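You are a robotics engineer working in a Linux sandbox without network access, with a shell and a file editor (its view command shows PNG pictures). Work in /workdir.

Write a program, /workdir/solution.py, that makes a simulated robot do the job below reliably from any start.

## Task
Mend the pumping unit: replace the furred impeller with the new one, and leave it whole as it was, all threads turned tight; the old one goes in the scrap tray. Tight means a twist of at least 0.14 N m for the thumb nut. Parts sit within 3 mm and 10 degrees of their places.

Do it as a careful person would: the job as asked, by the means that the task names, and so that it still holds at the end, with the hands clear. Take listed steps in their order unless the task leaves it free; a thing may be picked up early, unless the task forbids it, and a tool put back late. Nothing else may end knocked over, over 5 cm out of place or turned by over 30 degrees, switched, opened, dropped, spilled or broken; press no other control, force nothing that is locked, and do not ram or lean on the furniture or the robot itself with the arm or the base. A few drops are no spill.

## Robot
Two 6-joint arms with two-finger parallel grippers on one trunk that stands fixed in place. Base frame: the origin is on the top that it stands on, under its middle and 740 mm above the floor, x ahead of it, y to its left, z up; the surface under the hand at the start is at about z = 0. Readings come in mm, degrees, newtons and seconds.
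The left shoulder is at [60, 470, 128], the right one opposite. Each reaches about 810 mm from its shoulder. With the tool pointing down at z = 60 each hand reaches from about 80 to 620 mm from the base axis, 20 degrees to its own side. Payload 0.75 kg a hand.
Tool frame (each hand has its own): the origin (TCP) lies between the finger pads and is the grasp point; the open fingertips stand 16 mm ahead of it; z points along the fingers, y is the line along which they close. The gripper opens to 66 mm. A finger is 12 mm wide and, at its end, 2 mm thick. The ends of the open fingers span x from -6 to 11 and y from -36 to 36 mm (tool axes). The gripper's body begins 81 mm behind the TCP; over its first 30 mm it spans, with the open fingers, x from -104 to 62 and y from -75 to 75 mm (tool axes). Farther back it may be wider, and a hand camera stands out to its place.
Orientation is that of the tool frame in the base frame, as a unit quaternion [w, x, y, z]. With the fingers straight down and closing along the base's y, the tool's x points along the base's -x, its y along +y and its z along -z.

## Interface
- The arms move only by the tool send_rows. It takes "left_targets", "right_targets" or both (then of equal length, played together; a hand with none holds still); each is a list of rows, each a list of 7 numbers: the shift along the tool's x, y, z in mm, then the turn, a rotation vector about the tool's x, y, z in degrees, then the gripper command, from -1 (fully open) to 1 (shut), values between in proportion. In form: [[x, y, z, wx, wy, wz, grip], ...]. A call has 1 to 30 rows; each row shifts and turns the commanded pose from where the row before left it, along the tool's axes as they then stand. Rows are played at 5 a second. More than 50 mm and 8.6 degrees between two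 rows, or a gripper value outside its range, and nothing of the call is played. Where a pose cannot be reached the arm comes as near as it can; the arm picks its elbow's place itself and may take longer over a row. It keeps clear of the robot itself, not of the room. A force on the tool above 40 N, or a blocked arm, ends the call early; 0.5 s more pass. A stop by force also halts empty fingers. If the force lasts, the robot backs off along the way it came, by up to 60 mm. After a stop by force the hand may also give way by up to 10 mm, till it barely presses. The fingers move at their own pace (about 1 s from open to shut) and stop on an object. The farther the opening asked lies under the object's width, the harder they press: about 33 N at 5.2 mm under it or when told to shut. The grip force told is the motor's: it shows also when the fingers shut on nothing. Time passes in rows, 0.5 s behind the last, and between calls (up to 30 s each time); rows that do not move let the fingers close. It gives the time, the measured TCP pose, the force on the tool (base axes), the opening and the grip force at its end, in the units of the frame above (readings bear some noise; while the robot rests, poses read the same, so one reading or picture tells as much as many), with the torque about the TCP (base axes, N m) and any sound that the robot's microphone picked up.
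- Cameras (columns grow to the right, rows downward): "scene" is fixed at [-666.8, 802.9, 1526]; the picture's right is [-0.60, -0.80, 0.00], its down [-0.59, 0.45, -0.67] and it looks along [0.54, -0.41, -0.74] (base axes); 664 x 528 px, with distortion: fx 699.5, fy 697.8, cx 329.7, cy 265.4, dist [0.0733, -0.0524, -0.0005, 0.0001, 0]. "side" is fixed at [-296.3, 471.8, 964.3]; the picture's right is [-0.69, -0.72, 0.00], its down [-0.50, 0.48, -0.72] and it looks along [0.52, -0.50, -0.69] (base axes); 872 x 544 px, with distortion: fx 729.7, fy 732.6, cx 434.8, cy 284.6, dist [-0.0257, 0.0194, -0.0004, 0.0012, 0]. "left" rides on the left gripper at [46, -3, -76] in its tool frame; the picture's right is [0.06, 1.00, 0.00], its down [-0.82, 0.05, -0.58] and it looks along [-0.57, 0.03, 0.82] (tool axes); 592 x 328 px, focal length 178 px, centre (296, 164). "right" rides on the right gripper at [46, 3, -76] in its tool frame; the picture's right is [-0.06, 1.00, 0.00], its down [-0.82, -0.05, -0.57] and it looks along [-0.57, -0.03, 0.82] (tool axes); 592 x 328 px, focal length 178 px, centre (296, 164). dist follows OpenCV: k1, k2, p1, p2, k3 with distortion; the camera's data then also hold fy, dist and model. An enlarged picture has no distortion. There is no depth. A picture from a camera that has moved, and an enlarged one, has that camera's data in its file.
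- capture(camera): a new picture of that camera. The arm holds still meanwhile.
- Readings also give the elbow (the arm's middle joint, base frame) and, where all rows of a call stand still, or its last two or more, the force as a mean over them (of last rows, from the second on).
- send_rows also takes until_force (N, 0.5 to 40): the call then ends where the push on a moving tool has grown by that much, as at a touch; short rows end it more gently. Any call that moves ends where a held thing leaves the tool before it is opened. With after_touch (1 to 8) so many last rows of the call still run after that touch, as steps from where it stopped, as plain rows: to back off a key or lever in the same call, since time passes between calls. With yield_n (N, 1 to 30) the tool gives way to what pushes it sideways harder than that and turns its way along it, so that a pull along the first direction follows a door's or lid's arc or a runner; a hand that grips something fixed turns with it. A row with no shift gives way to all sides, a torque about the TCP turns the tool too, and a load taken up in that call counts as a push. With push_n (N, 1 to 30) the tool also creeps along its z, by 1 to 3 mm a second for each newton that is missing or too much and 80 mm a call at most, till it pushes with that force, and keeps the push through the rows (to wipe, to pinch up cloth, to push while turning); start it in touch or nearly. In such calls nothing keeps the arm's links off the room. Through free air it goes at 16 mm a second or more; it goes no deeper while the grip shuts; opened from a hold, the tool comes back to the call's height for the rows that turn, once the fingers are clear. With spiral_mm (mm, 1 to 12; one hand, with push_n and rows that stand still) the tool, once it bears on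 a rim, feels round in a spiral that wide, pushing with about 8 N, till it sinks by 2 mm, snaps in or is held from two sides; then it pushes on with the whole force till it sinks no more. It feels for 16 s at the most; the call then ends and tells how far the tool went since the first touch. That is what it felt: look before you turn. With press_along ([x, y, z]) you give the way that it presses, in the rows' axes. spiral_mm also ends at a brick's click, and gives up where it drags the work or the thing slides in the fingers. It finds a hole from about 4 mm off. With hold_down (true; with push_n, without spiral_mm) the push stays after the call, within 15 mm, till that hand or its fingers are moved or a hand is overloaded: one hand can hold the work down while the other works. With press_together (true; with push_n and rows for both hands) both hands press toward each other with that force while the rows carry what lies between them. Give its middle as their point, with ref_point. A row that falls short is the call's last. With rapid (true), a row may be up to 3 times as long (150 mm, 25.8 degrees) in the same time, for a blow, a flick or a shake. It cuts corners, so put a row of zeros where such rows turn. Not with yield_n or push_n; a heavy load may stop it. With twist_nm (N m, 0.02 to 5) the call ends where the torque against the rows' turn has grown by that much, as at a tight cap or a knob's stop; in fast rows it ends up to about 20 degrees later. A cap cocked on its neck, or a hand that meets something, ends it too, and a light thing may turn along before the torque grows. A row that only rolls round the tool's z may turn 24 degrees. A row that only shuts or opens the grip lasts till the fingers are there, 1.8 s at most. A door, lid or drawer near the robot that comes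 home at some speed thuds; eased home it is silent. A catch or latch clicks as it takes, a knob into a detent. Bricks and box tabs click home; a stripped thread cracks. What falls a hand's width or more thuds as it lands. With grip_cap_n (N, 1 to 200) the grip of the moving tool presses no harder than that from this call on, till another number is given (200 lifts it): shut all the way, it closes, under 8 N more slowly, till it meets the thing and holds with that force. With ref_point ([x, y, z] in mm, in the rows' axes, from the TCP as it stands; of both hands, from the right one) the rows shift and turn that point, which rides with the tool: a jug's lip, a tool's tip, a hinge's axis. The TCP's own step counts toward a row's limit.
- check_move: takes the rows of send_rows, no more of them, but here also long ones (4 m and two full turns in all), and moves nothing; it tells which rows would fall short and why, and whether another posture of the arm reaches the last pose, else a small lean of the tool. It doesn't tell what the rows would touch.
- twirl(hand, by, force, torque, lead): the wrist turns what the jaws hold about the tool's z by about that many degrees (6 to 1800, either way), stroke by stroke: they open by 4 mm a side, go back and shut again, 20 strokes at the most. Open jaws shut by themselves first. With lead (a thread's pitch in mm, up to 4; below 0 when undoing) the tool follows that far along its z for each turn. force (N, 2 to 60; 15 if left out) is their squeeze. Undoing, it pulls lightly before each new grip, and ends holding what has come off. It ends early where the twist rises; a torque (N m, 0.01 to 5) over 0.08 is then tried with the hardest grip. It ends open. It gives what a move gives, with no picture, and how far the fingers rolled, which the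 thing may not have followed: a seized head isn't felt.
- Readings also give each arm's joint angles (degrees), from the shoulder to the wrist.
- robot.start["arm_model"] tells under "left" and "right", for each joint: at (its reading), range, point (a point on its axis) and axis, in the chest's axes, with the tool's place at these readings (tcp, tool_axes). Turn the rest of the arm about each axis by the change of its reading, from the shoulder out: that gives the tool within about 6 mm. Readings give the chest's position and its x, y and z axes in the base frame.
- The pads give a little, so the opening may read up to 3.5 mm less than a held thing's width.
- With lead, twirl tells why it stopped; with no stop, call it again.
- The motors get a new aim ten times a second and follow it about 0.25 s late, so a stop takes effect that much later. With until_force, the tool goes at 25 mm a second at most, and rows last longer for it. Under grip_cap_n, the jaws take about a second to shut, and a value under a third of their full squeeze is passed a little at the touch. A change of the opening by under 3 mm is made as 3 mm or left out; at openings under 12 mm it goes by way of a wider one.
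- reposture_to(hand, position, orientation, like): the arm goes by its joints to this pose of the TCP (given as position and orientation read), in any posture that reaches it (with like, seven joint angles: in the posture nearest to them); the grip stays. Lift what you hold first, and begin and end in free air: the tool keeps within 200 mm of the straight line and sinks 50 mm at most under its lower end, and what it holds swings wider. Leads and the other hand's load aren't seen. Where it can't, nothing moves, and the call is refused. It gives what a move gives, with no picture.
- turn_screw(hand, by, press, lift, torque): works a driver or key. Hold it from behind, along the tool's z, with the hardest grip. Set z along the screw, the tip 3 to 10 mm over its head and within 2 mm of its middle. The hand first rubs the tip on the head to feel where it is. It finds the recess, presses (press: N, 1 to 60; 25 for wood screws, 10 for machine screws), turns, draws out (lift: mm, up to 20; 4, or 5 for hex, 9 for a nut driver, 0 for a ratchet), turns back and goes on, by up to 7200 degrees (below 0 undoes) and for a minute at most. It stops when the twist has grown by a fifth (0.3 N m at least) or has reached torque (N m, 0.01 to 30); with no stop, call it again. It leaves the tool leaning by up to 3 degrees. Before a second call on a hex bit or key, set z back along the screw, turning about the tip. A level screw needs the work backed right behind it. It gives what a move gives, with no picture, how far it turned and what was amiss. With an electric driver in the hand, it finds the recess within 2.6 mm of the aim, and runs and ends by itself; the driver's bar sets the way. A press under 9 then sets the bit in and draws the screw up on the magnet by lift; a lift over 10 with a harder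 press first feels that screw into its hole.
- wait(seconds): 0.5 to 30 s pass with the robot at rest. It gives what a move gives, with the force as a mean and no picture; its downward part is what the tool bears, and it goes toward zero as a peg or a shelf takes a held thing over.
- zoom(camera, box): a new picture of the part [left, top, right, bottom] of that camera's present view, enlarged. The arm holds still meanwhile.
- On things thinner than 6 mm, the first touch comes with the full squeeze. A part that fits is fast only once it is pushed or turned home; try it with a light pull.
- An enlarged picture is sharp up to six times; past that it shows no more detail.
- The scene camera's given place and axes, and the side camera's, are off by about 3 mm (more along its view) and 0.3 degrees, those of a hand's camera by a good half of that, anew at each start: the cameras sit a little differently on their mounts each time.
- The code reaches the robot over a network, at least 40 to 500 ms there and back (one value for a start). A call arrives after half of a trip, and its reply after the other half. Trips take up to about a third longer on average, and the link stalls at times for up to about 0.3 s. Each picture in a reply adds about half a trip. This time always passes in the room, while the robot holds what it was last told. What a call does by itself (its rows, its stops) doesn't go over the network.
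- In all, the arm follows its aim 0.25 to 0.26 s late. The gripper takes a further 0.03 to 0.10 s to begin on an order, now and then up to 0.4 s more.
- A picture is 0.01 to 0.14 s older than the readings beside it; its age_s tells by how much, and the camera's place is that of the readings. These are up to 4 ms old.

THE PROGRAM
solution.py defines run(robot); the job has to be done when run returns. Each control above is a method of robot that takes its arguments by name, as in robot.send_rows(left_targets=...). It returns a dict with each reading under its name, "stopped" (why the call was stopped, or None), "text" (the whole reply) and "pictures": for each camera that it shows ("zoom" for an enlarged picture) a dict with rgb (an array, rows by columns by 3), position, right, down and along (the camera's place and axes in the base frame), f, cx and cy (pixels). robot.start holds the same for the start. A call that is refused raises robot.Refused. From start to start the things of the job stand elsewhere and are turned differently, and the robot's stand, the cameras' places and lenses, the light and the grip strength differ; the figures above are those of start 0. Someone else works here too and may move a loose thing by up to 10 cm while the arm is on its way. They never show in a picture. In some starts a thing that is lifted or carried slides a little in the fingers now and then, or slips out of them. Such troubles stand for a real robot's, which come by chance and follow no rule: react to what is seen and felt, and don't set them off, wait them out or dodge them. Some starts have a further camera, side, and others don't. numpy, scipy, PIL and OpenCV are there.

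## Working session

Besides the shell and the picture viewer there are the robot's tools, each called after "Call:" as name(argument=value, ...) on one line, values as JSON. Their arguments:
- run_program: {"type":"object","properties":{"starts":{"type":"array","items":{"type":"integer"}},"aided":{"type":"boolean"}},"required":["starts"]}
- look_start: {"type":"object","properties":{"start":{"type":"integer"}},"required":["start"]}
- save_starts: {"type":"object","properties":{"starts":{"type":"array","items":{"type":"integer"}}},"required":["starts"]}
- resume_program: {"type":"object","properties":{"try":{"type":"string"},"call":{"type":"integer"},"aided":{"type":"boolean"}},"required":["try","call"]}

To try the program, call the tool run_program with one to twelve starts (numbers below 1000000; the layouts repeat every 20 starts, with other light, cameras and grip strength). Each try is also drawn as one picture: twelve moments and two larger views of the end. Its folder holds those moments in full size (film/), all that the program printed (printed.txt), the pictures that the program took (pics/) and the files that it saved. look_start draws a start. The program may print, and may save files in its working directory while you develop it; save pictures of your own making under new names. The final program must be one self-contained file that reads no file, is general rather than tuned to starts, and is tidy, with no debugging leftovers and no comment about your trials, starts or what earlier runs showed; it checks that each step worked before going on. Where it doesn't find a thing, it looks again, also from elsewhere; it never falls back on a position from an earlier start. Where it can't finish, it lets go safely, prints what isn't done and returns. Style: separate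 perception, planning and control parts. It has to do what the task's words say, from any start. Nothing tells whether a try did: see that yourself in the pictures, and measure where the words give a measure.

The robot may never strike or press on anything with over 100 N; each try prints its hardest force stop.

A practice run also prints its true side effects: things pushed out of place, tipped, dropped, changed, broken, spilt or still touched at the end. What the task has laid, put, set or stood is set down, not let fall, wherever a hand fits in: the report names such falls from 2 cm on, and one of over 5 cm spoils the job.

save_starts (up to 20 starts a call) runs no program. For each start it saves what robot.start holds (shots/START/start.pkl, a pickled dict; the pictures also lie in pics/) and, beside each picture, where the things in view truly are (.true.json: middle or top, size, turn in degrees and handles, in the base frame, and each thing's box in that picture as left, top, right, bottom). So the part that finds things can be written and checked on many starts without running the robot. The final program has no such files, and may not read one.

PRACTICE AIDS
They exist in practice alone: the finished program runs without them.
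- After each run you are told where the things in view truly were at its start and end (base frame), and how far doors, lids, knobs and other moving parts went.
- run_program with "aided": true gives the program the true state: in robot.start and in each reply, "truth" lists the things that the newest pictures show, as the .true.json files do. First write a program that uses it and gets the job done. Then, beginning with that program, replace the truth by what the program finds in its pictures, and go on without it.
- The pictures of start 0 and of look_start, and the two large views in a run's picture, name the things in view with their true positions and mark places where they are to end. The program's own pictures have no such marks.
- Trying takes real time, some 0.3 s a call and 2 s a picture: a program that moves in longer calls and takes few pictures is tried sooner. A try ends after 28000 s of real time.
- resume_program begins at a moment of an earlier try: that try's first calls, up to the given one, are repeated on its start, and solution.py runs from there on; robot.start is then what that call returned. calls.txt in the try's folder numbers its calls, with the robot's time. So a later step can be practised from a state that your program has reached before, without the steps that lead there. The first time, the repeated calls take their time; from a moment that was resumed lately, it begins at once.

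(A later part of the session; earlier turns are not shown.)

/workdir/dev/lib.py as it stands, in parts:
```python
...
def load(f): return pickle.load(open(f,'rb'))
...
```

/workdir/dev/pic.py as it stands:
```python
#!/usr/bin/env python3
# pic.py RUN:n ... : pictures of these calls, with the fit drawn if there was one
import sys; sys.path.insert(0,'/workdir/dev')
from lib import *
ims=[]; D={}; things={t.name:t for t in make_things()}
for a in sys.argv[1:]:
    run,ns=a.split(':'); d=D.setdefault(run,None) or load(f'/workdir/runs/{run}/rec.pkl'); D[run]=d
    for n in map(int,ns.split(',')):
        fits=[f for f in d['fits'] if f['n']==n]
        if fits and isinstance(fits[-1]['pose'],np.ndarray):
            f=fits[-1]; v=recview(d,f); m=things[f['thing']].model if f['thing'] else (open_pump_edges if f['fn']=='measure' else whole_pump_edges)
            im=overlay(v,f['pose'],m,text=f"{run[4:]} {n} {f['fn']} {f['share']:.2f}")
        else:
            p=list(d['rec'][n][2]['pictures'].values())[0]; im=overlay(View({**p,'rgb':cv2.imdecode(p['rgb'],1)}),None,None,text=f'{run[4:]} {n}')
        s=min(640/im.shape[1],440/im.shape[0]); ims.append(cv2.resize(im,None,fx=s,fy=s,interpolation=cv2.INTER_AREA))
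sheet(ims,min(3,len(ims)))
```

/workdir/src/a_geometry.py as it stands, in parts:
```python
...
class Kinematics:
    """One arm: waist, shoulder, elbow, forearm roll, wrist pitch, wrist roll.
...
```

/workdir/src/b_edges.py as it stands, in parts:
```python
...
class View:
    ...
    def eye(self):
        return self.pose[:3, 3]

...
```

```bash
cd /workdir && dev/L 040_start62 235 330 "look_for\|examine\|fixed_views\|clear_hands\|pump top\|hover\|inspect\|remove\|recover\|find th\|turn_up\|pinch left" | grep -v "move l err.*o 3[0-9]\.\|likely\|set_down\|measure_on_pump" | cut -c1-150 | head -50; grep -m2 "out of reach" runs/040_start62/log.txt | cut -c1-300; python3 - <<'E'
import sys; sys.path.insert(0,'dev')
from lib import *
s=load('shots/0/start.pkl'); k=Kinematics(s['arm_model']['left'],np.eye(4)); print(k.range)
E
sed -i "s/m=things\[f\['thing'\]\].model if/m=(things[f['thing']].body_edges if f['fn']=='measure_fallen' else things[f['thing']].model) if/" dev/pic.py; dev/pic.py 040_start62:140,151,188,205,209,235
```

```text
 235 639.8 * measure_fallen thumb nut [318.8 231.6 8. ] -> <316.5 229.5 14.5 y-60.5 t179.0> 0.99/147 TRUE [308.0, 218.0] z0.0 y-108.0 t180
 235 639.8 best_pinch <321.3 234.3 18.9 y-135.6 t125.6> w20.7 slant 125
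 239 660.3 * measure_fallen thumb nut [316.6 229.5 6.4] -> <316.1 227.8 14.7 y-59.2 t179.6> 1.00/153 TRUE [308.0, 218.0] z0.0 y-108.0 t180
 245 679.0 settle l err [-0.6 -0.7 0.3 0.1 -0.1 0.3] at <320.2 231.9 21.0 y-135.3 t125.7> F[ 3.3 -1.2 -1.1] tw 0.01 o 30.6 q6 142 
 247 682.0 shut l 200.00 at <320.1 232.1 21.0 y-135.3 t125.6> F[ 2.9 -1.6 0.1] tw -0.05 o 20.5 q6 142 
 248 685.2 !! stopped in row 10 (left hand): the held thing left the tool; the commanded pose is now the measured one
 249 686.7 move raised Trouble('the thumb nut slipped out of the fingers')
 249 686.7 pinch raised Trouble('the thumb nut slipped out of the fingers')
 250 691.9 move l err [-0.5 0.1 -2.2 0.4 -0.1 0.3] at <320.0 232.4 242.8 y-134.8 t126.2> F[ 0.5 -0.8 -5.5] tw -0.01 o 0.0 q6 112 
 251 698.0 move l err [-1.5 -0.2 2.2 -0.2 -0.1 -0.1] at <293.9 249.2 307.2 y-46.9 t179.8> F[ 1. -0.1 -5.2] tw -0.04 o 0.0 q6 -3 
 253 698.0 * measure_fallen thumb nut [208. 88. 161.] -> <203.8 77.1 162.8 y172.3 t141.7> 0.66/80 TRUE [320.0, 205.0] z-4.0 y-138.0 t90
 253 698.0 best_pinch <205.4 75.1 173.8 y-32.8 t174.8> w20.7 slant 145
 253 698.0 best_pinch <205.4 75.1 173.8 y-32.8 t174.8> w20.7 slant 145
 257 714.3 * measure_fallen thumb nut [200.6 79.6 157.7] -> <202.4 71.2 166.0 y179.6 t119.1> 0.55/83 TRUE [320.0, 205.0] z-4.0 y-138.0 t90
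 257 714.3 best_pinch <201.2 72.9 175.8 y-64.3 t165.7> w20.7 slant 105
 259 724.6 * measure_fallen thumb nut [200. 76.3 162.8] -> <220.6 50.0 147.0 y179.9 t174.5> 0.66/92 TRUE [320.0, 205.0] z-4.0 y-138.0 t90
 259 724.6 best_pinch None
 259 724.6 pinch raised Trouble('there is no room to grip the thumb nut')
 268 744.8 * measure_fallen thumb nut [224. 56. 161.] -> <221.1 53.7 154.2 y69.3 t96.2> 0.61/94 TRUE [320.0, 205.0] z-4.0 y-138.0 t90
 269 744.8 * measure_fallen thumb nut [224. 72. 161.] -> <220.7 53.7 152.8 y69.1 t96.5> 0.61/93 TRUE [320.0, 205.0] z-4.0 y-138.0 t90
 270 744.8 * measure_fallen thumb nut [332. 220. 9.] -> <325.6 223.3 16.5 y-43.8 t86.5> 0.73/93 TRUE [320.0, 205.0] z-4.0 y-138.0 t90
 270 744.8 best_pinch <333.7 213.8 18.4 y-49.7 t148.5> w20.7 slant 55
 270 744.8 best_pinch <333.7 213.8 18.4 y-49.7 t148.5> w20.7 slant 55
 274 773.2 * measure_fallen thumb nut [329.8 218.4 11.2] -> <325.6 221.7 13.1 y134.0 t91.2> 0.95/145 TRUE [320.0, 205.0] z-4.0 y-138.0 t90
 276 784.9 settle l err [-0. 0.5 -1.1 0.4 0.1 0.2] at <333.8 212.9 19.1 y-49.5 t148.1> F[ 8. -8.9 -3.2] tw -0.02 o 31.0 q6 -1 
 278 787.9 shut l 200.00 at <333.5 213.3 19.0 y-49.7 t148.5> F[ 8. -8. -0.1] tw -0.01 o 20.8 q6 -1 
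 279 790.9 move l err [-0.4 0. -1.4 -0.1 -0.2 0.1] at <333.2 213.3 47.6 y-49.6 t148.8> F[ 0.1 0.4 -6.1] tw -0.03 o 20.8 q6 -1 
 279 790.9 lay_down left
 279 790.9 best_righting <318.0 228.3 18.9 y150.0 t150.0> part <317.4 228.6 4.3 y-152.5 t25.0>
 280 794.1 move l err [ 0.3 -0.4 1.8 -0.3 0.1 -0.1] at <333.4 212.9 235.7 y-49.6 t148.9> F[-2. 2.7 -4.8] tw -0.00 o 20.8 q6 0 
 281 800.8 move l err [ 0.4 0.9 -2.2 0.1 0.2 -0.1] at <318.4 229.2 231.7 y149.9 t149.8> F[ 9.7 -9.1 3.3] tw 0.06 o 20.8 q6 162 
 282 803.9 move l err [-1.2 0.2 1.7 -0.1 0.5 -0.2] at <316.8 228.4 55.6 y149.8 t149.7> F[ 0.6 -1.2 3.1] tw 0.00 o 20.6 q6 166 
 283 806.7 move l err [ 0.7 -0.3 -1.8 -0.1 -0. -0.2] at <318.7 228.0 22.1 y149.8 t150.1> F[ 1.2 -1.1 3.4] tw -0.00 o 20.6 q6 167 
 284 809.1 move l err [ 0.4 -0.3 2.5 -0.3 -0.1 -0.1] at <318.5 228.0 20.4 y149.9 t150.2> F[ 1.1 0.2 11.1] tw -0.01 o 20.6 q6 167 
 291 824.9 * measure_fallen thumb nut [200. 84. 161.] -> <197.5 88.4 154.1 y2.2 t53.4> 0.62/71 TRUE [309.0, 216.0] z0.0 y102.0 t180
 292 824.9 * measure_fallen thumb nut [320. 232. 9.] -> <319.5 229.9 10.1 y63.4 t169.1> 0.79/97 TRUE [309.0, 216.0] z0.0 y102.0 t180
 292 824.9 best_pinch <325.5 220.6 16.3 y-56.9 t135.9> w20.7 slant 125
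 292 824.9 best_pinch <325.5 220.6 16.3 y-56.9 t135.9> w20.7 slant 125
 294 844.3 !! left hand out of reach, approached as far as the arm can: row 7 (row 7: joint 5 at its end (1 is at the shoulder); short by 4.0 mm and 2
 296 847.3 * measure_fallen thumb nut [320.2 228.9 8.1] -> <319.3 228.0 13.4 y179.4 t177.1> 0.96/129 TRUE [309.0, 216.0] z0.0 y102.0 t180
 296 847.3 best_pinch <321.1 221.7 19.4 y104.4 t127.5> w20.7 slant 125
 297 858.2 !! left hand out of reach, approached as far as the arm can: row 6 (row 6: joint 5 at its end (1 is at the shoulder); short by 26.0 mm and 
 298 859.9 !! left hand out of reach, approached as far as the arm can: row 3 (row 3: joint 5 at its end (1 is at the shoulder); short by 3.0 mm and 3
 300 866.6 * measure_fallen thumb nut [319.3 227.7 6.7] -> <319.7 226.8 15.5 y-180.0 t178.9> 0.99/152 TRUE [309.0, 216.0] z0.0 y102.0 t180
 302 878.1 settle l err [-0.8 0. -0.9 0.3 -0. -0.1] at <320.7 220.7 20.8 y104.3 t127.2> F[ 6.7 -10.6 -4. ] tw -0.01 o 30.7 q6 -165 
 304 881.0 shut l 200.00 at <320.9 221.0 21.0 y104.5 t127.5> F[ 5.3 -8.8 0.2] tw -0.03 o 20.2 q6 -165 
 305 884.0 move l err [-0. 0.2 -1. 0.1 -0.2 0.3] at <320.8 221.2 50.0 y104.7 t127.5> F[-0.2 0.5 -6. ] tw 0.01 o 20.2 q6 -164 
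 305 884.0 lay_down left
 305 884.0 best_righting <321.5 218.8 17.1 y-60.0 t140.0> part <318.2 224.4 10.8 y-78.0 t85.0>
 306 886.9 !! left hand out of reach, approached as far as the arm can: row 5 (row 5: joint 5 at its end (1 is at the shoulder); short by 21.0 mm and 
 179  467.5      !! left hand out of reach, approached as far as the arm can: row 4 (row 4: joint 5 at its end (1 is at the shoulder); short by 4.0 mm and 3.0 degrees)
 185  483.1      !! left hand out of reach, approached as far as the arm can: row 6 (row 6: joint 5 at its end (1 is at the shoulder); short by 31.0 mm and 0.0 degrees)
[[-175.  175.]
 [-104.   70.]
 [   2.  178.]
 [-175.  175.]
 [-105.  126.]
 [-175.  175.]]
```

View /workdir/pics/m.png

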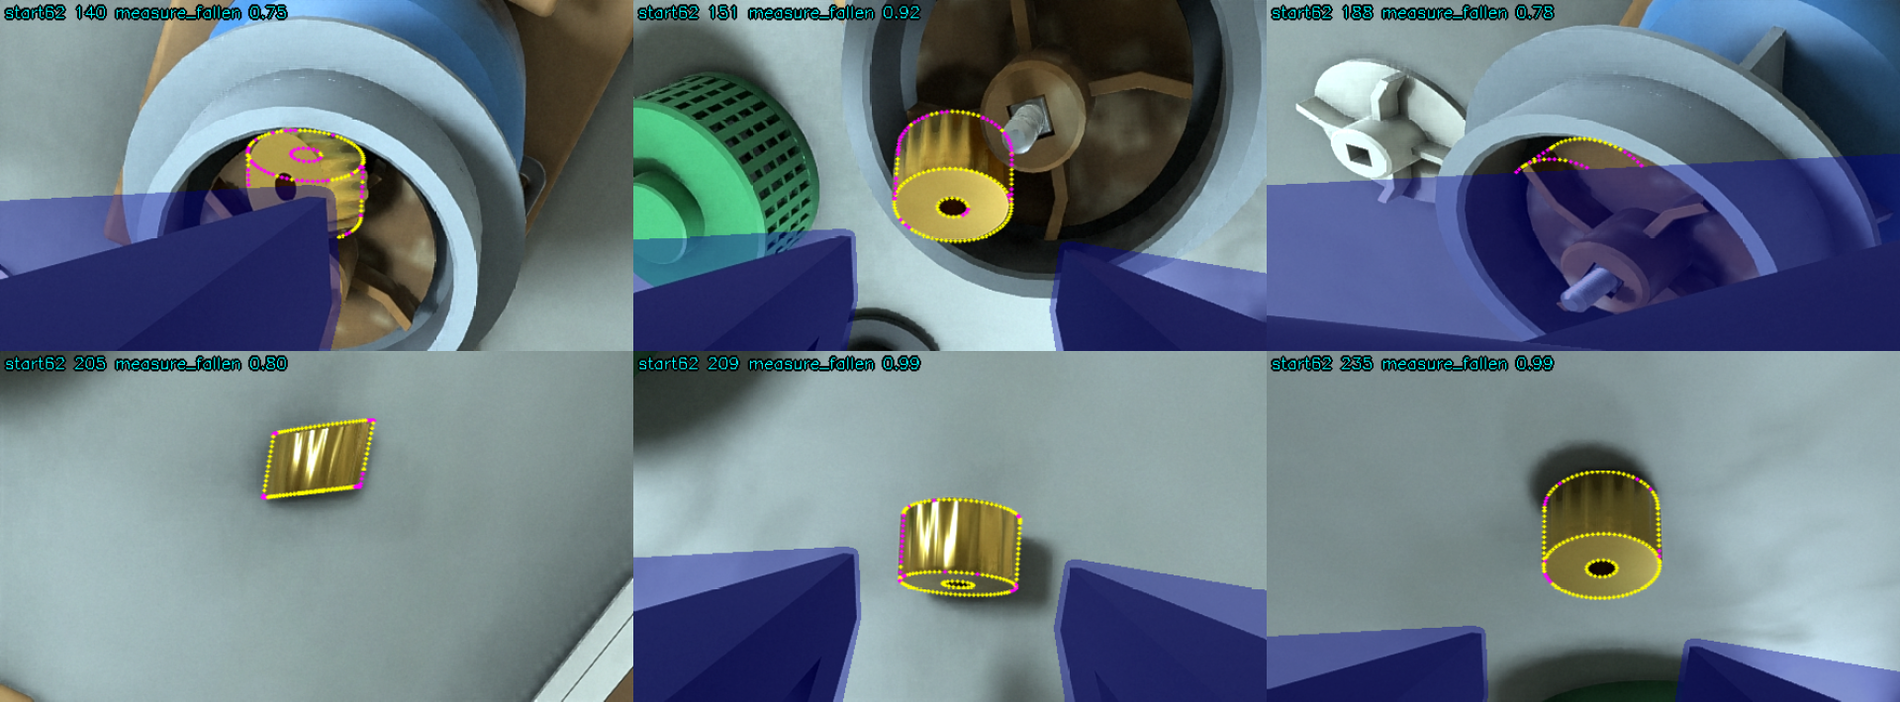

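```bash
cd /workdir; wc -l src/*.py; cat dev/build.sh; cat src/a_geometry.py src/b_edges.py
```

```text
  218 src/a_geometry.py
  317 src/b_edges.py
  238 src/c_models.py
  204 src/d_finding.py
  219 src/e_planning.py
  230 src/f_control.py
  575 src/g_job.py
 2001 total
#!/bin/bash
cd /workdir; cat src/*.py > solution.py; [ "$1" = dev ] && cat dev/hooks.py $2 >> solution.py; python3 -m py_compile solution.py && wc -l solution.py
"""Replaces the furred impeller of the pumping unit.

The arm nearer to the pump takes off the strainer, the inlet cover, the thumb nut and the old
impeller, and builds the pump up again with the new impeller. The other arm fetches and carries
what lies too far away. The hands' cameras measure the pump, the parts and the arms' own errors.
"""

import copy
import itertools
from dataclasses import dataclass
from functools import partial
from typing import Callable

import cv2
import numpy as np
from scipy import ndimage
from scipy.optimize import least_squares
from scipy.spatial.transform import Rotation


# ----------------------------------------------------------------------------
# Geometry (mm, degrees, newtons; a pose is a 4 x 4 matrix)
# ----------------------------------------------------------------------------

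UP = np.array([0.0, 0.0, 1.0])


def rotation(vector):
    return cv2.Rodrigues(np.radians(np.asarray(vector, float)))[0]


def rotation_vector(matrix):
    return Rotation.from_matrix(matrix[:3, :3]).as_rotvec(degrees=True)


def make_pose(position=(0, 0, 0), matrix=None):
    pose = np.eye(4)
    pose[:3, 3] = position
    if matrix is not None:
        pose[:3, :3] = matrix
    return pose


def pose_from_axes(position, axes):
    return make_pose(position, Rotation.from_matrix(np.array(axes, float).T).as_matrix())


def upright(position, yaw=0.0):
    return make_pose(position, rotation(UP * yaw))


def pointing_down(position, yaw=0.0):
    return make_pose(position, rotation(UP * yaw) @ np.diag([-1.0, 1.0, -1.0]))


def shifted(pose, shift):
    return make_pose(pose[:3, 3] + shift, pose[:3, :3])


def at_height(pose, height):
    return shifted(pose, UP * (height - pose[2, 3]))


def turned(pose, vector):
    """The pose turned about its own origin by a rotation vector in base axes."""
    return make_pose(pose[:3, 3], rotation(vector) @ pose[:3, :3])


def nudged(pose, change, pivot=0.0):
    """The pose shifted along its own axes, and turned about its point at the height `pivot`."""
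    turn = rotation(change[3:])
    return pose @ make_pose(np.add(change[:3], pivot * (UP - turn[:, 2])), turn)


def inverse(pose):
    return make_pose(-pose[:3, :3].T @ pose[:3, 3], pose[:3, :3].T)


def transform(pose, points):
    return np.asarray(points, float) @ pose[:3, :3].T + pose[:3, 3]


def difference(goal, pose):
    """Shift and turn, in base axes, that take pose to goal."""
    return np.r_[goal[:3, 3] - pose[:3, 3], rotation_vector(goal[:3, :3] @ pose[:3, :3].T)]


def yaw_of(pose):
    """Yaw of an upright part or of a tool that points down."""
    return np.degrees(np.arctan2(-pose[0, 1], pose[1, 1]))


def angle_between(one, other):
    return np.degrees(np.arctan2(np.linalg.norm(np.cross(one, other)), one @ other))


def tilt_of(part):
    return angle_between(part[:3, 2], UP)


def lean_of(tool):
    return angle_between(tool[:3, 2], -UP)


def wrap(angle, period=360.0):
    return (angle + period / 2) % period - period / 2


def heading(angle):
    return np.array([np.cos(np.radians(angle)), np.sin(np.radians(angle)), 0.0])


def bearing(start, end):
    return np.degrees(np.arctan2(end[1] - start[1], end[0] - start[0]))


def level_distance(points, point):
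    return np.linalg.norm(np.asarray(points)[..., :2] - point[:2], axis=-1)


def steps_within(span, step):
    return np.arange(-int(span / step), int(span / step) + 1) * step


def level_grid(xs, ys):
    return np.stack(np.meshgrid(xs, ys, [0.0], indexing="ij"), -1)[:, :, 0]


class Kinematics:
    """One arm: waist, shoulder, elbow, forearm roll, wrist pitch, wrist roll.

    In both arms the waist counts anticlockwise and the wrist roll clockwise, seen from above.
    """

    JOINTS = [0, 1, 3, 4, 5, 6]

    def __init__(self, model, chest):
        self.tool = chest @ pose_from_axes(model["tcp"], model["tool_axes"])
        self.points = transform(chest, model["point"])[self.JOINTS]
        axes = np.array(model["axis"], float)[self.JOINTS] @ chest[:3, :3].T
        self.signs = np.sign([axes[0] @ UP, 1, 1, 1, 1, axes[5] @ self.tool[:3, 2]])
        self.axes = axes * (self.signs / np.linalg.norm(axes, axis=1))[:, None]
        self.zero = self.joints_from(model["at"])
        self.range = np.sort(np.array(model["range"], float)[self.JOINTS] * self.signs[:, None])
        self.shoulder, elbow, wrist = self.points[[1, 2, 4]]
        upper_arm, forearm = elbow - self.shoulder, wrist - elbow
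        self.hand_length = np.linalg.norm(self.tool[:3, 3] - wrist)
        self.stretch = np.linalg.norm(upper_arm) + np.linalg.norm(forearm)
        self.straight_elbow = self.zero[2] - angle_between(upper_arm, forearm)

    def joints_from(self, readings):
        return np.array(readings, float)[self.JOINTS] * self.signs

    def corrected(self, shift, offsets=0.0):
        """The same arm, standing elsewhere by `shift`, with joints that read less by `offsets`."""
        other = copy.copy(self)
        other.zero, other.tool = self.zero - offsets, shifted(self.tool, shift)
        other.points, other.shoulder = self.points + shift, self.shoulder + shift
        return other

    def chain(self, joints):
        """The tool's pose, and a point on each joint's axis and its direction."""
        link, points, axes = np.eye(4), [], []
        for point, axis, angle in zip(self.points, self.axes, joints - self.zero):
            points.append(transform(link, point))
            axes.append(link[:3, :3] @ axis)
            turn = rotation(axis * angle)
            link = link @ make_pose(point - turn @ point, turn)
        return link @ self.tool, np.array(points), np.array(axes)

    def forward(self, joints):
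        return self.chain(joints)[0]

    def jacobian(self, joints):
        """Tool shift (mm) and turn (degrees) for each degree of each joint."""
        pose, points, axes = self.chain(joints)
        return np.vstack([np.radians(np.cross(axes, pose[:3, 3] - points).T), axes.T])

    def solve(self, pose, seed):
        joints = np.array(seed, float)
        for _ in range(40):
            error = difference(pose, self.forward(joints))
            if np.abs(error).max() < 1e-3:
                break
            step = np.linalg.lstsq(self.jacobian(joints), error, rcond=1e-6)[0]
            joints += step / max(1.0, np.abs(step[:5]).max() / 20)
            joints[2] = max(joints[2], self.straight_elbow + 3)
        return np.r_[joints[:5], wrap(joints[5])]

    def reaching(self, pose):
        """The joints, elbow up, for a tool that points about down; None if there are none."""
        if self.spare_reach(pose) < 3:
            return None
        waist = self.outward_yaw(pose[:3, 3])
        joints = self.solve(pose, [waist, 10, 90, 0, 80, wrap(waist - yaw_of(pose))])
        inside = np.all((joints > self.range[:, 0] + 8) & (joints < self.range[:, 1] - 8))
        return joints if inside and np.abs(difference(pose, self.forward(joints))).max() < 0.1 else None

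    def wrist(self, pose):
        return pose[:3, 3] - pose[:3, 2] * self.hand_length

    def spare_reach(self, pose):
        return self.stretch - np.linalg.norm(self.wrist(pose) - self.shoulder)

    def outward_yaw(self, point):
        """The tool's yaw above this point with the wrist not rolled."""
        return bearing(self.shoulder, point)

    def within_reach(self, pose, spare=10.0):
        """The pose, with the tool leaning outward if it is too far away otherwise."""
        outward = (pose[:3, 3] - self.shoulder) * [1, 1, 0]
        axis = np.cross(outward, UP) / np.linalg.norm(outward)
        for _ in range(90):
            missing = spare - self.spare_reach(pose)
            if missing < 0.05:
                break
            pose = turned(pose, axis * min(1.0, missing / 3.5))
        return pose


# ----------------------------------------------------------------------------
# Perception: pictures, and models fitted to the edges in them
# ----------------------------------------------------------------------------

LIGHT, WARM, GREEN, BRASS = np.eye(4)
YELLOW = WARM + 2 * GREEN


def camera_pose(picture):
    return pose_from_axes(picture["position"], [picture["right"], picture["down"], picture["along"]])


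class View:
    """A picture, white-balanced on the grey table, with the pose of its camera."""

    def __init__(self, picture, pose=None):
        self.pose = camera_pose(picture) if pose is None else pose
        self.focal = np.array([picture["f"], picture.get("fy", picture["f"])], float)
        self.centre = np.array([picture["cx"], picture["cy"]], float) - 0.5
        self.lens = picture.get("dist")
        self.raw = picture["rgb"]
        self.size = np.array(self.raw.shape[1::-1])
        self.blocked = np.zeros(self.raw.shape[:2], np.uint8)
        rgb = cv2.GaussianBlur(self.raw.astype(np.float32), (0, 0), 0.7) + 2
        red, green, blue = cv2.split(rgb / self.grey_of(rgb))
        light = (red + green + blue) / 3
        self.layers = cv2.merge([light, red - blue, green - (red + blue) / 2, 2 * (green - blue) / (light + 10)])

    @staticmethod
    def grey_of(rgb):
        pixels = rgb[::3, ::3].reshape(-1, 3)
        level = pixels.mean(1)
        tint = np.log(pixels / level[:, None])
        grey = np.zeros(3)
        for spread in (0.3, 0.2, 0.1):
            near = np.abs(tint - grey).max(1) < spread
            if near.sum() < 50:
                break
            near &= level >= np.percentile(level[near], 90) * 0.55
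            grey = np.median(tint[near], axis=0)
        return np.exp(grey).astype(np.float32)

    @property
    def eye(self):
        return self.pose[:3, 3]

    def project(self, points):
        local = (np.asarray(points, float) - self.eye) @ self.pose[:3, :3]
        flat = local[..., :2] / np.maximum(local[..., 2:], 1e-3)
        if self.lens is not None:
            k1, k2, p1, p2, k3 = self.lens
            x, y = np.moveaxis(np.clip(flat, -1.2, 1.2), -1, 0)
            r2 = x * x + y * y
            gain = 1 + k1 * r2 + k2 * r2**2 + k3 * r2**3
            flat = np.stack([x * gain + 2 * p1 * x * y + p2 * (r2 + 2 * x * x),
                             y * gain + p1 * (r2 + 2 * y * y) + 2 * p2 * x * y], -1)
        return flat * self.focal + self.centre

    def sample(self, pixels):
        """The layers at a 2-D array of pixels; NaN where the picture doesn't show them."""
        grid = np.clip(pixels, -9, 9999).astype(np.float32)
        values = cv2.remap(self.layers, grid, None, cv2.INTER_LINEAR, borderMode=cv2.BORDER_REPLICATE)
        blocked = cv2.remap(self.blocked, grid, None, cv2.INTER_NEAREST, borderValue=1)
        values[blocked > 0] = np.nan
        return values

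    def shades(self, points):
        """Log brightness and the tints at a 2-D array of points in the room."""
        values = self.sample(self.project(points))
        light = values[..., :1] + 10
        return np.concatenate([np.log(light), values[..., 1:3] / light, values[..., 3:]], -1)

    def box_around(self, points, margin):
        """The part of the picture to enlarge for these points, with a margin in mm."""
        pixels = self.project(points)
        room = margin * self.focal[0] / np.linalg.norm(points - self.eye, axis=1).min()
        half = np.maximum(np.ptp(pixels, axis=0) / 2 + room, self.size / 12)
        half = np.minimum(half, self.size / 2)
        middle = np.clip((pixels.min(0) + pixels.max(0)) / 2, half, self.size - half)
        return [int(value) for value in (*(middle - half), *(middle + half))]

    def block(self, points, margin=0.0):
        """Marks the convex hull of these points as hidden."""
        hull = cv2.convexHull(np.clip(self.project(points), -9999, 9999).astype(np.int32))
        cv2.fillConvexPoly(self.blocked, hull, 1)
        cv2.polylines(self.blocked, [hull], True, 1, max(1, int(2 * margin * self.focal[0])))


class Edges:
    """Points on a model's edges. Seen from above, the inner side is left of `along`.

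    `layer` names what is higher on the inner side; with `either`, it may also be lower.
    The true edge strays from the points by up to `rough` mm.
    """

    def __init__(self, points, along, layer, either=False, rough=0.3):
        self.points = np.asarray(points, float)
        self.along = np.broadcast_to(along, self.points.shape)
        self.layer = np.broadcast_to(layer, (len(self), len(LIGHT)))
        self.either = np.broadcast_to(either, len(self))
        self.rough = np.broadcast_to(rough, len(self))

    def __len__(self):
        return len(self.points)

    def __getitem__(self, keep):
        return Edges(*(field[keep] for field in vars(self).values()))

    def __add__(self, other):
        return Edges(*map(np.concatenate, zip(vars(self).values(), vars(other).values())))

    def sight_radius(self, eye, height):
        """How far from the z axis each line of sight passes this height; 0 if it ends above it."""
        share = (height - eye[2]) / (self.points[:, 2] - eye[2])
        crossing = eye[:2] + (self.points[:, :2] - eye[:2]) * share[:, None]
        return np.where(share < 1, np.linalg.norm(crossing, axis=1), 0.0)

    def behind(self, eye, *discs):
        """Without the points that these discs (radius, height) about the z axis hide."""
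        hidden = [(self.points[:, 2] < height) & (self.sight_radius(eye, height) < radius) for radius, height in discs]
        return self[~np.any(hidden, axis=0)]

    def through(self, eye, radius, height):
        """Without the points that lie under this round opening and aren't seen through it."""
        return self[self.sight_radius(eye, height) < radius]


def joined(edges):
    return sum(edges[1:], edges[0])


def circle(radius, height, layer, count=48, centre=(0, 0), **traits):
    angles = np.arange(count) * 2 * np.pi / count
    cos, sin, zero = np.cos(angles), np.sin(angles), np.zeros(count)
    points = np.c_[centre[0] + radius * cos, centre[1] + radius * sin, zero + height]
    return Edges(points, np.c_[-sin, cos, zero], layer, **traits)


def line(start, end, layer, count=12):
    start, end = np.array(start, float), np.array(end, float)
    points = start + (end - start) * ((np.arange(count) + 0.5) / count)[:, None]
    return Edges(points, (end - start) / np.linalg.norm(end - start), layer)


def facing(edges, eye):
    """For the points of an upright wall: by what sine it faces the eye."""
    sight = eye - edges.points
    return np.sum(np.cross(edges.along, UP) * sight, 1) / np.linalg.norm(sight, axis=1)


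def cylinder(radius, bottom, top, eye, layer, count=48, **traits):
    """The outline of an upright cylinder: its foot where its wall is seen, else its top."""
    edges = circle(radius, top, layer, count, **traits)
    edges.points[facing(edges, eye) > 0, 2] = bottom
    return edges


def rectangle(half_x, half_y, height, layer, inset, spacing):
    corners = np.array([[1, -1], [1, 1], [-1, 1], [-1, -1]]) * [half_x, half_y]
    sides = []
    for start, end in zip(corners, np.roll(corners, -1, 0)):
        length = np.linalg.norm(end - start)
        cut = (end - start) / length * inset
        sides.append(line([*(start + cut), height], [*(end - cut), height], layer, int(length / spacing)))
    return joined(sides)


def strikes(points, ways, drums):
    """Whether the rays from these points run into one of the drums (bore, radius, bottom, top)."""
    def radii(spans):
        return np.linalg.norm(points[:, :2] + ways[:, :2] * spans[..., None], axis=-1)

    nearest = -np.sum(points[:, :2] * ways[:, :2], 1) / np.sum(ways[:, :2] ** 2, 1)
    struck = np.zeros(len(points), bool)
    for bore, radius, bottom, top in drums:
        ends = np.sort((np.array([[bottom + 0.05], [top - 0.05]]) - points[:, 2]) / ways[:, 2], 0).clip(0)
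        struck |= (ends[1] > 0) & (radii(np.clip(nearest, *ends)) < radius - 0.05) & (radii(ends).max(0) > bore + 0.05)
    return struck


def drum_edges(drums, colour, rough, eye):
    """The outline and the rims of a stack of drums, seen from any side."""
    spacing, level, edges = max(radius for _, radius, _, _ in drums) / 12, np.linalg.norm(eye[:2]), []
    for bore, radius, bottom, top in drums:
        rims = [(radius, bottom), (radius, top)] + [(bore, z) for z in (bottom, top) if bore and z in (drums[0][2], drums[-1][3])]
        own = [circle(size, z, colour, int(6 * size / spacing)) for size, z in rims]
        for side in (1, -1) if level > radius else ():
            foot = radius * heading(bearing((0, 0), eye) + side * np.degrees(np.arccos(radius / level)))
            own.append(line(foot + UP * bottom, foot + UP * top, colour, int((top - bottom) / spacing * level / np.linalg.norm(eye))))
        own = joined(own)
        outward = np.cross(own.along, eye - own.points) * (own.points - UP * (bottom + top) / 2)
        own.along = own.along * np.sign(outward.sum(1))[:, None]
        edges.append(own[~strikes(own.points, eye - own.points, drums)])
    edges = joined(edges)
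    inner = strikes(edges.points, edges.points - eye, [(0, *drum[1:]) for drum in drums])
    return Edges(edges.points, edges.along, np.where(inner[:, None], LIGHT, colour), inner, rough)


def edges_in(view, model, pose):
    """A model is a function of the eye's place in its frame that gives the edges to be seen."""
    return model(transform(inverse(pose), view.eye))


def match_edges(view, pose, edges, reach):
    """Seeks each edge within `reach` mm of where the pose puts it.

    Returns the places found, the edges' normals in the picture, and their contrast.
    """
    points = transform(pose, edges.points)
    pixels = view.project(points)
    along = view.project(points + edges.along @ pose[:3, :3].T * 0.1) - pixels
    normals = np.c_[-along[:, 1], along[:, 0]] / (np.linalg.norm(along, axis=1)[:, None] + 1e-9)
    spans = np.maximum(2.0, reach * view.focal[0] / np.linalg.norm(points - view.eye, axis=1))
    widest = int(np.ceil(spans.max()))
    steps = np.arange(-widest - 3, widest + 4)
    values = view.sample(pixels[:, None] + normals[:, None] * steps[:, None])
    light = values[..., 0]
    slopes = values[:, :-4] + values[:, 1:-3] - values[:, 3:-1] - values[:, 4:]
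    slopes[..., :3] /= (light[:, :-4] + light[:, 4:] + 20)[..., None]
    slope = np.einsum("nsk,nk->ns", slopes * [1, 1, 1, 0.25], edges.layer)
    slope = np.nan_to_num(np.where(edges.either[:, None], np.abs(slope), slope), nan=np.inf)
    before, here, after = slope[:, :-2], slope[:, 1:-1], slope[:, 2:]
    offsets = steps[3:-3]
    peak = np.isfinite(here) & (here >= before) & (here > after) & (np.abs(offsets) <= spans[:, None])
    score = np.where(peak, np.sqrt(np.clip(here, 0, 1)), 0) * np.exp(-((offsets / spans[:, None]) ** 2))
    pick = np.arange(len(edges)), score.argmax(1)
    found = score[pick] > 0
    before, here, after = (np.where(found, side[pick], fill) for side, fill in ((before, 0), (here, 1), (after, 0)))
    offset = offsets[pick[1]] + 0.5 * (before - after) / (before - 2 * here + after)
    shown = np.isfinite(light[:, widest + 3])
    contrast = np.where(shown, np.where(found, here, 0), np.nan)
    return pixels + normals * offset[:, None], normals, contrast


@dataclass
class Fit:
    """A model's pose as fitted; `share` is the part of its edges in view that were found."""

    pose: np.ndarray
    share: float = 0.0
    count: int = 0
    strength: float = 0.0  # the count, with faint edges counting less

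    @property
    def good(self):
        return self.share >= 0.55 and self.count >= 20


def best_fit(fits):
    return max(fits, key=lambda fit: fit.count * fit.share)


def fit_model(view, model, guess, slack, reaches, pivot=0.0, faint=0.03):
    """Fits a model, seeking its edges within each of `reaches` in turn.

    `slack` tells how far the guess may be off along and about its axes, at the height `pivot`.
    """
    moved, slack = np.zeros(6), np.asarray(slack, float)
    pose_at = partial(nudged, guess, pivot=pivot)
    for reach in reaches:
        edges = edges_in(view, model, pose_at(moved))
        if len(edges) < 8:
            return Fit(guess)
        places, normals, contrast = match_edges(view, pose_at(moved), edges, reach)
        shown = np.isfinite(contrast).sum()
        found = np.nan_to_num(contrast) > faint
        if found.sum() < 8:
            return Fit(guess)
        points, places, normals = edges.points[found], places[found], normals[found]
        trust = np.minimum(1.0, contrast[found] / (4 * faint))
        per_mm = view.focal[0] / np.linalg.norm(transform(guess, points) - view.eye, axis=1)
        rough = edges.rough[found]
        scatter = np.maximum(0.5, (0.2 * reach + rough - 0.3) * per_mm)

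        def misses(change):
            return np.sum((view.project(transform(pose_at(change), points)) - places) * normals, 1) / scatter

        for _ in range(5):
            miss = misses(moved)
            slopes = np.array([misses(moved + step) - miss for step in np.eye(6) * 0.01]).T / 0.01
            weights = trust / (1 + miss**2) ** 2
            curvature = slopes.T @ (slopes * weights[:, None]) + np.diag(slack**-2)
            moved = moved - np.linalg.solve(curvature, slopes.T @ (weights * miss) + moved / slack**2)
    met = np.abs(misses(moved) * scatter) < np.maximum(1.2, rough * per_mm)
    return Fit(pose_at(moved), met.sum() / shown, met.sum(), trust @ met)


def pose_scores(view, edges, poses, reach):
    """How well each pose parts the inner side of these level edges from the outer, up to 1."""
    inward = np.cross(UP, edges.along) * reach
    probes = np.concatenate([edges.points + inward * share for share in (1, 0.4, -0.4, -1)])
    scores = []
    for some in np.array_split(np.asarray(poses), len(poses) // 2000 + 1):
        points = probes @ some[:, :3, :3].transpose(0, 2, 1) + some[:, None, :3, 3]
        shades = view.shades(points).reshape(len(some), 4, len(edges), -1)
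        steps = np.einsum("psnk,nk->psn", shades[:, :2] - shades[:, :1:-1], edges.layer) / 0.3
        steps = np.where(edges.either, np.abs(steps) / 2, steps)
        scores.append(np.nan_to_num(np.clip(steps, -1, 1), nan=0.15).mean((1, 2)))
    return np.concatenate(scores)


def best_poses(view, model, guess, changes, reach, pivot=0.0, count=1):
    """Of these changes to the guess, the ones that suit the picture best."""
    edges = edges_in(view, model, guess)
    poses = [nudged(guess, change, pivot) for change in changes]
    scores = pose_scores(view, edges[:: len(edges) // 80 + 1], poses, reach)
    return [poses[index] for index in np.argsort(-scores)[:count]]


def measure(view, model, guess, slack, reach, pivot=0.0):
    """Searches round the guess in steps of about `reach` mm, and fits the model there."""
    shifts = itertools.product(*(steps_within(2 * span, reach * gain) for span, gain in zip(slack, (0.8, 0.8, 2.0))))
    starts = best_poses(view, model, guess, [(*shift, 0, 0, 0) for shift in shifts], reach, count=3)
    reaches = np.geomspace(1.5 * reach, 0.7, 4)
    return best_fit(fit_model(view, model, start, slack, reaches, pivot) for start in (guess, *starts))
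```

```bash
cd /workdir; cat src/c_models.py
```

```text
# ----------------------------------------------------------------------------
# Perception: the shapes of the fingers, the pump and the loose things
# ----------------------------------------------------------------------------

FINGERTIP = 16.0
FULL_OPENING = 66.0
PUMP_TOP = 170.0
RIM_HEIGHT = 158.3
LEAFLET_FACE = make_pose(UP * 132, rotation([60, 0, 0]))
LEAFLET_SLAB = (210, 152, 0, 0)


def finger_corners(opening, side):
    """A finger's outline as its camera sees it, from the far edge round to the near one."""
    far, near, outer = np.array([[-1.1, 0, FINGERTIP], [8.75, 0, FINGERTIP], [8.85, 1, FINGERTIP]])
    corners = np.array([far + [-17.6, 4.4, -40], far, near, outer, outer + [10, 8, -40]])
    return (corners + [0, opening / 2, 0]) * [1, side, 1]


def finger_bulk(opening, side):
    root = np.array([[-25, 3, -70], [-25, 90, -70], [24, 60, -40], [22, 15, -35]])
    return np.vstack([finger_corners(opening, side), (root + [0, opening / 2, 0]) * [1, side, 1]])


def finger_points(opening):
    """Points all over the ends of both fingers."""
    back = np.array([0, 3, 7, 12, 18, 26, 35, 45])[:, None]
    points = [[-1.1, 0, 0] + back * [-0.44, 0, -1], [8.85, 0, 0] + back * [0.25, 0, -1], [3.8, 0, 0] + back * [0, 0, -1]]
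    points = np.vstack(points + [inner + [0, 2, 0] + back * [0, 0.2, 0] for inner in points]) + [0, opening / 2, FINGERTIP]
    return np.vstack([points, points * [1, -1, 1]])


def finger_edges(opening, eye):
    edges = []
    for side in (1, -1):
        far_root, far, near, outer, root = finger_corners(opening, side)
        spans = [(far + (far_root - far) * 0.4, far), (far, near), (outer, outer + (root - outer) * 0.5)]
        edges += [line(*span[::-side], -LIGHT, 14) for span in spans]
    return joined(edges)


def raised(model, height, eye):
    edges = model(eye - UP * height)
    edges.points[:, 2] += height
    return edges


def board_edges(eye):
    outline = rectangle(65.25, 95.0, 17.7, WARM, 8, 5)
    outline.points[facing(outline, eye) > 0, 2] = 7.0
    bolts = [circle(6.6, 20.1, -WARM, 10, (x, y)) for x in (-50.25, 50.25) for y in (-82.2, 82.2)]
    return joined([outline, *bolts]).behind(eye, (38, 162), (49, 134), (53, 95), (53, 55))


def whole_pump_edges(eye):
    return board_edges(eye).behind(eye, (45, 188)) + raised(strainer_edges, 134, eye)


def open_pump_edges(eye):
    flange = cylinder(46.15, 131.2, 134, eye, -WARM, 60).behind(eye, (38, 158), (38, 149), (38, 140))
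    mouth, chamfer = circle(32, RIM_HEIGHT, -LIGHT, 60), circle(31, RIM_HEIGHT - 1, -LIGHT, 60)
    rim = circle(36.05, RIM_HEIGHT, LIGHT, 60, either=True)
    return joined([board_edges(eye), flange, rim, mouth[facing(mouth, eye) > 0], chamfer[facing(chamfer, eye) < 0]])


def strainer_edges(eye):
    plate = circle(42.4, 54, GREEN, 72)
    return plate[facing(plate, eye) < -0.05] + circle(16.6, 68.7, LIGHT, 24, either=True)


def cover_edges(eye):
    flange = cylinder(36, 4.4, 8.4, eye, -LIGHT, 72).behind(eye, (22, 24))
    return flange + circle(21.1, 24.5, LIGHT, 24, either=True) + circle(15.9, 24.5, LIGHT, 24, either=True)


def nut_edges(eye):
    outline = cylinder(11.3, 1.8, 12, eye, BRASS, 72, rough=0.6)
    return outline[np.abs(facing(outline, eye)) > 0.02] + circle(2.85, 13.3, LIGHT, 24, either=True)


def impeller_edges(colour, eye):
    disc = cylinder(26, 1, 2.7, eye, colour, 72).behind(eye, (10, 20))
    return disc + circle(9, 20.15, LIGHT, 24, either=True)


def key_edges(eye):
    """What shows how an impeller is turned: its square hole and its vanes."""
    outline = np.c_[[11, 16.9, 24.3, 25.4, 17.5, 11], [-1.4, -2, -6.2, -4.15, 0.35, 1.05], np.full(6, 10.6)]
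    vanes = [transform(upright((0, 0, 0), yaw), outline) for yaw in range(0, 360, 90)]
    sides = [line(vane[index], vane[index + 1], LIGHT, 4) for vane in vanes for index in (0, 1, 3, 4)]
    return joined(sides).behind(eye, (10, 20), (10, 15)) + rectangle(3.27, 3.27, 21, -LIGHT, 0.9, 0.9)


def leaflet_edges():
    """The card, its brown panel with the green disc, and the largest green picture."""
    panel = rectangle(69, 48, 0, WARM - LIGHT, 12, 20)
    panel.points += [130, -88, 0]
    discs = circle(31, 0, GREEN, 10, (130, -86)) + circle(21, 0, GREEN, 6, (-22, -46))
    return rectangle(*LEAFLET_SLAB[:2], 0, LIGHT, 15, 50) + panel + discs


def tray_edges(eye):
    return rectangle(60, 75, 25.5, -GREEN, 15, 5)


@dataclass(eq=False)
class Thing:
    """A loose thing. Its frame lies in the middle of its underside."""

    name: str
    model: Callable
    colour: np.ndarray  # the layer in which it stands out from the table
    radius: float
    rim: float  # the height at which it is that wide
    height: float
    blur: float  # how far from its outline it is compared with the table
    pose: np.ndarray = None
    lost: bool = False  # it fell from its pose

    @property
    def place(self):
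        return self.pose[:3, 3]

    @property
    def lies_about(self):
        return self.pose is not None and self.place[2] < 30

    def middle(self, pose):
        return transform(pose, UP * self.height / 2)

    def bulk(self, pose):
        """Points round the thing when it is in this pose."""
        return transform(pose, np.vstack([circle(self.radius, z, LIGHT, 16).points for z in (0, self.height)]))

    def slabs(self):
        """The room that it takes: half length, half width, rounding and height."""
        return [(0, 0, self.radius, self.height)]


@dataclass(eq=False)
class Tray(Thing):
    floor: float = 4.0

    def slabs(self):
        return [(60, 75, 0, self.height)]

    def holds(self, part):
        inside = transform(inverse(self.pose), part.middle(part.pose)) - UP * part.height / 2
        return np.all(np.abs(inside) < [60 - part.radius / 2, 75 - part.radius / 2, 15])


@dataclass(eq=False)
class Part(Thing):
    """A part of the pump. Heights on the pump are those of its underside."""

    width: float = 0.0  # where it is gripped
    tips: float = 0.0  # the fingertips' height on it
    ahead: float = 3.8  # where its axis lies along the tool's x
    squeeze: float = 200.0
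    seat: float = 0.0  # at home
    entry: float = 0.0  # it gets below this without a push if it is in line
    mouth: float = 0.0  # it is clear of the pump above this
    keyed: bool = False
    furred: bool = False
    streaked: bool = False  # on its top, which is like its underside otherwise
    drums: tuple = ()  # its body: bore, radius, bottom and top of each
    rough: float = 0.4
    sites: tuple = ()  # where else it can be pinched: how far off its axis, the height and the width
    rests: tuple = (0, 90, 180)  # the tilts in which it can lie on the table

    def body_edges(self, eye):
        return drum_edges(self.drums, self.colour, self.rough, eye)

    def body_outline(self, eye):
        edges = self.body_edges(eye)
        return edges[~edges.either]

    @property
    def gape(self):
        return self.width + 13

    @property
    def headroom(self):
        """How far over its grasp the hand waits."""
        return self.height - self.tips + 22

    @property
    def is_home(self):
        return abs(self.place[2] - self.seat) < 2.2 and tilt_of(self.pose) < 5

    def solids(self):
        """Its drums, and the one that an impeller's vanes sweep."""
        return self.drums + ((0, 26, 0, 10.6),) * self.keyed

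    def lowest(self, pose):
        cos, sin = pose[2, 2], np.linalg.norm(pose[:2, 2])
        return pose[2, 3] + min(z * cos - radius * sin for _, radius, *heights in self.drums for z in heights)

    def lying(self, turn, spot):
        """Its pose when it is turned by this matrix and lies on the spot."""
        pose = make_pose(matrix=turn)
        return shifted(pose, spot - np.r_[self.middle(pose)[:2], self.lowest(pose)])

    def pinches(self):
        """All ways to grip it: the tool's pose in its frame, how deep the fingers go, and the width."""
        for (offset, height, width), spin in itertools.product(self.sites, range(0, 360, 15)):
            site = pointing_down(UP * height + heading(spin + 90) * offset, spin)
            for lean, depth in itertools.product(range(-180, 180, 5), (2, 5)):
                yield nudged(site, [0, 0, 0, 0, lean, 0]) @ make_pose([-3.8, 0, depth - FINGERTIP]), depth, width

    def grasp(self, yaw, lean=0.0, pose=None):
        """The tool's pose that grips the part, leaning about the line on which the fingers close."""
        height = self.tips + 6 * abs(np.sin(np.radians(lean)))
        tips = pointing_down(transform(self.pose if pose is None else pose, UP * height), yaw)
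        return tips @ make_pose(matrix=rotation([0, lean, 0])) @ make_pose([-self.ahead, 0, -FINGERTIP])


def make_things():
    def impeller(name, colour, furred):
        return Part(name, partial(impeller_edges, colour), colour, 26, 3, 21, 5,
                    width=17.3, tips=14, seat=142, entry=157, mouth=175, keyed=True, furred=furred,
                    drums=((0, 26, 0, 2.8), (0, 9, 2.8, 20.4)), sites=((0, 16, 17.3), (0, 1.5, 52)), rests=(0, 140, 180))

    strainer = Part("strainer", strainer_edges, GREEN, 43, 45, 68.7, 15,
                    width=33, tips=57.5, squeeze=25, seat=134, entry=145, mouth=179,
                    drums=((39.5, 42.4, 0, 51), (0, 42.4, 51, 54), (0, 16.6, 54, 68.7)),
                    sites=((0, 62, 33), (41, 4, 3), (-41, 4, 3)))
    cover = Part("inlet cover", cover_edges, -LIGHT, 36, 7, 24.5, 10,
                 width=41.3, tips=12, squeeze=25, seat=154, entry=156.5, mouth=163,
                 drums=((15.9, 31.5, 0, 4.4), (15.9, 36, 4.4, 8.4), (15.9, 21.1, 8.4, 24.5)),
                 sites=((0, 17, 41.3), (26, 5, 20), (-26, 5, 20)), rests=(0, 133, 180))
    nut = Part("thumb nut", nut_edges, BRASS, 11, 9, 13, 4,
               width=20.7, tips=3.5, ahead=0.5, seat=163, entry=171, mouth=175, streaked=True,
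               drums=((2.85, 10.85, 0.3, 12.7),), rough=0.7, sites=((0, 3.5, 20.7), (0, 6.5, 20.7), (0, 9.5, 20.7)))
    tray = Tray("scrap tray", tray_edges, -GREEN, 68, 20, 25, 24)
    return strainer, cover, nut, impeller("furred impeller", YELLOW, True), impeller("new impeller", LIGHT, False), tray
```

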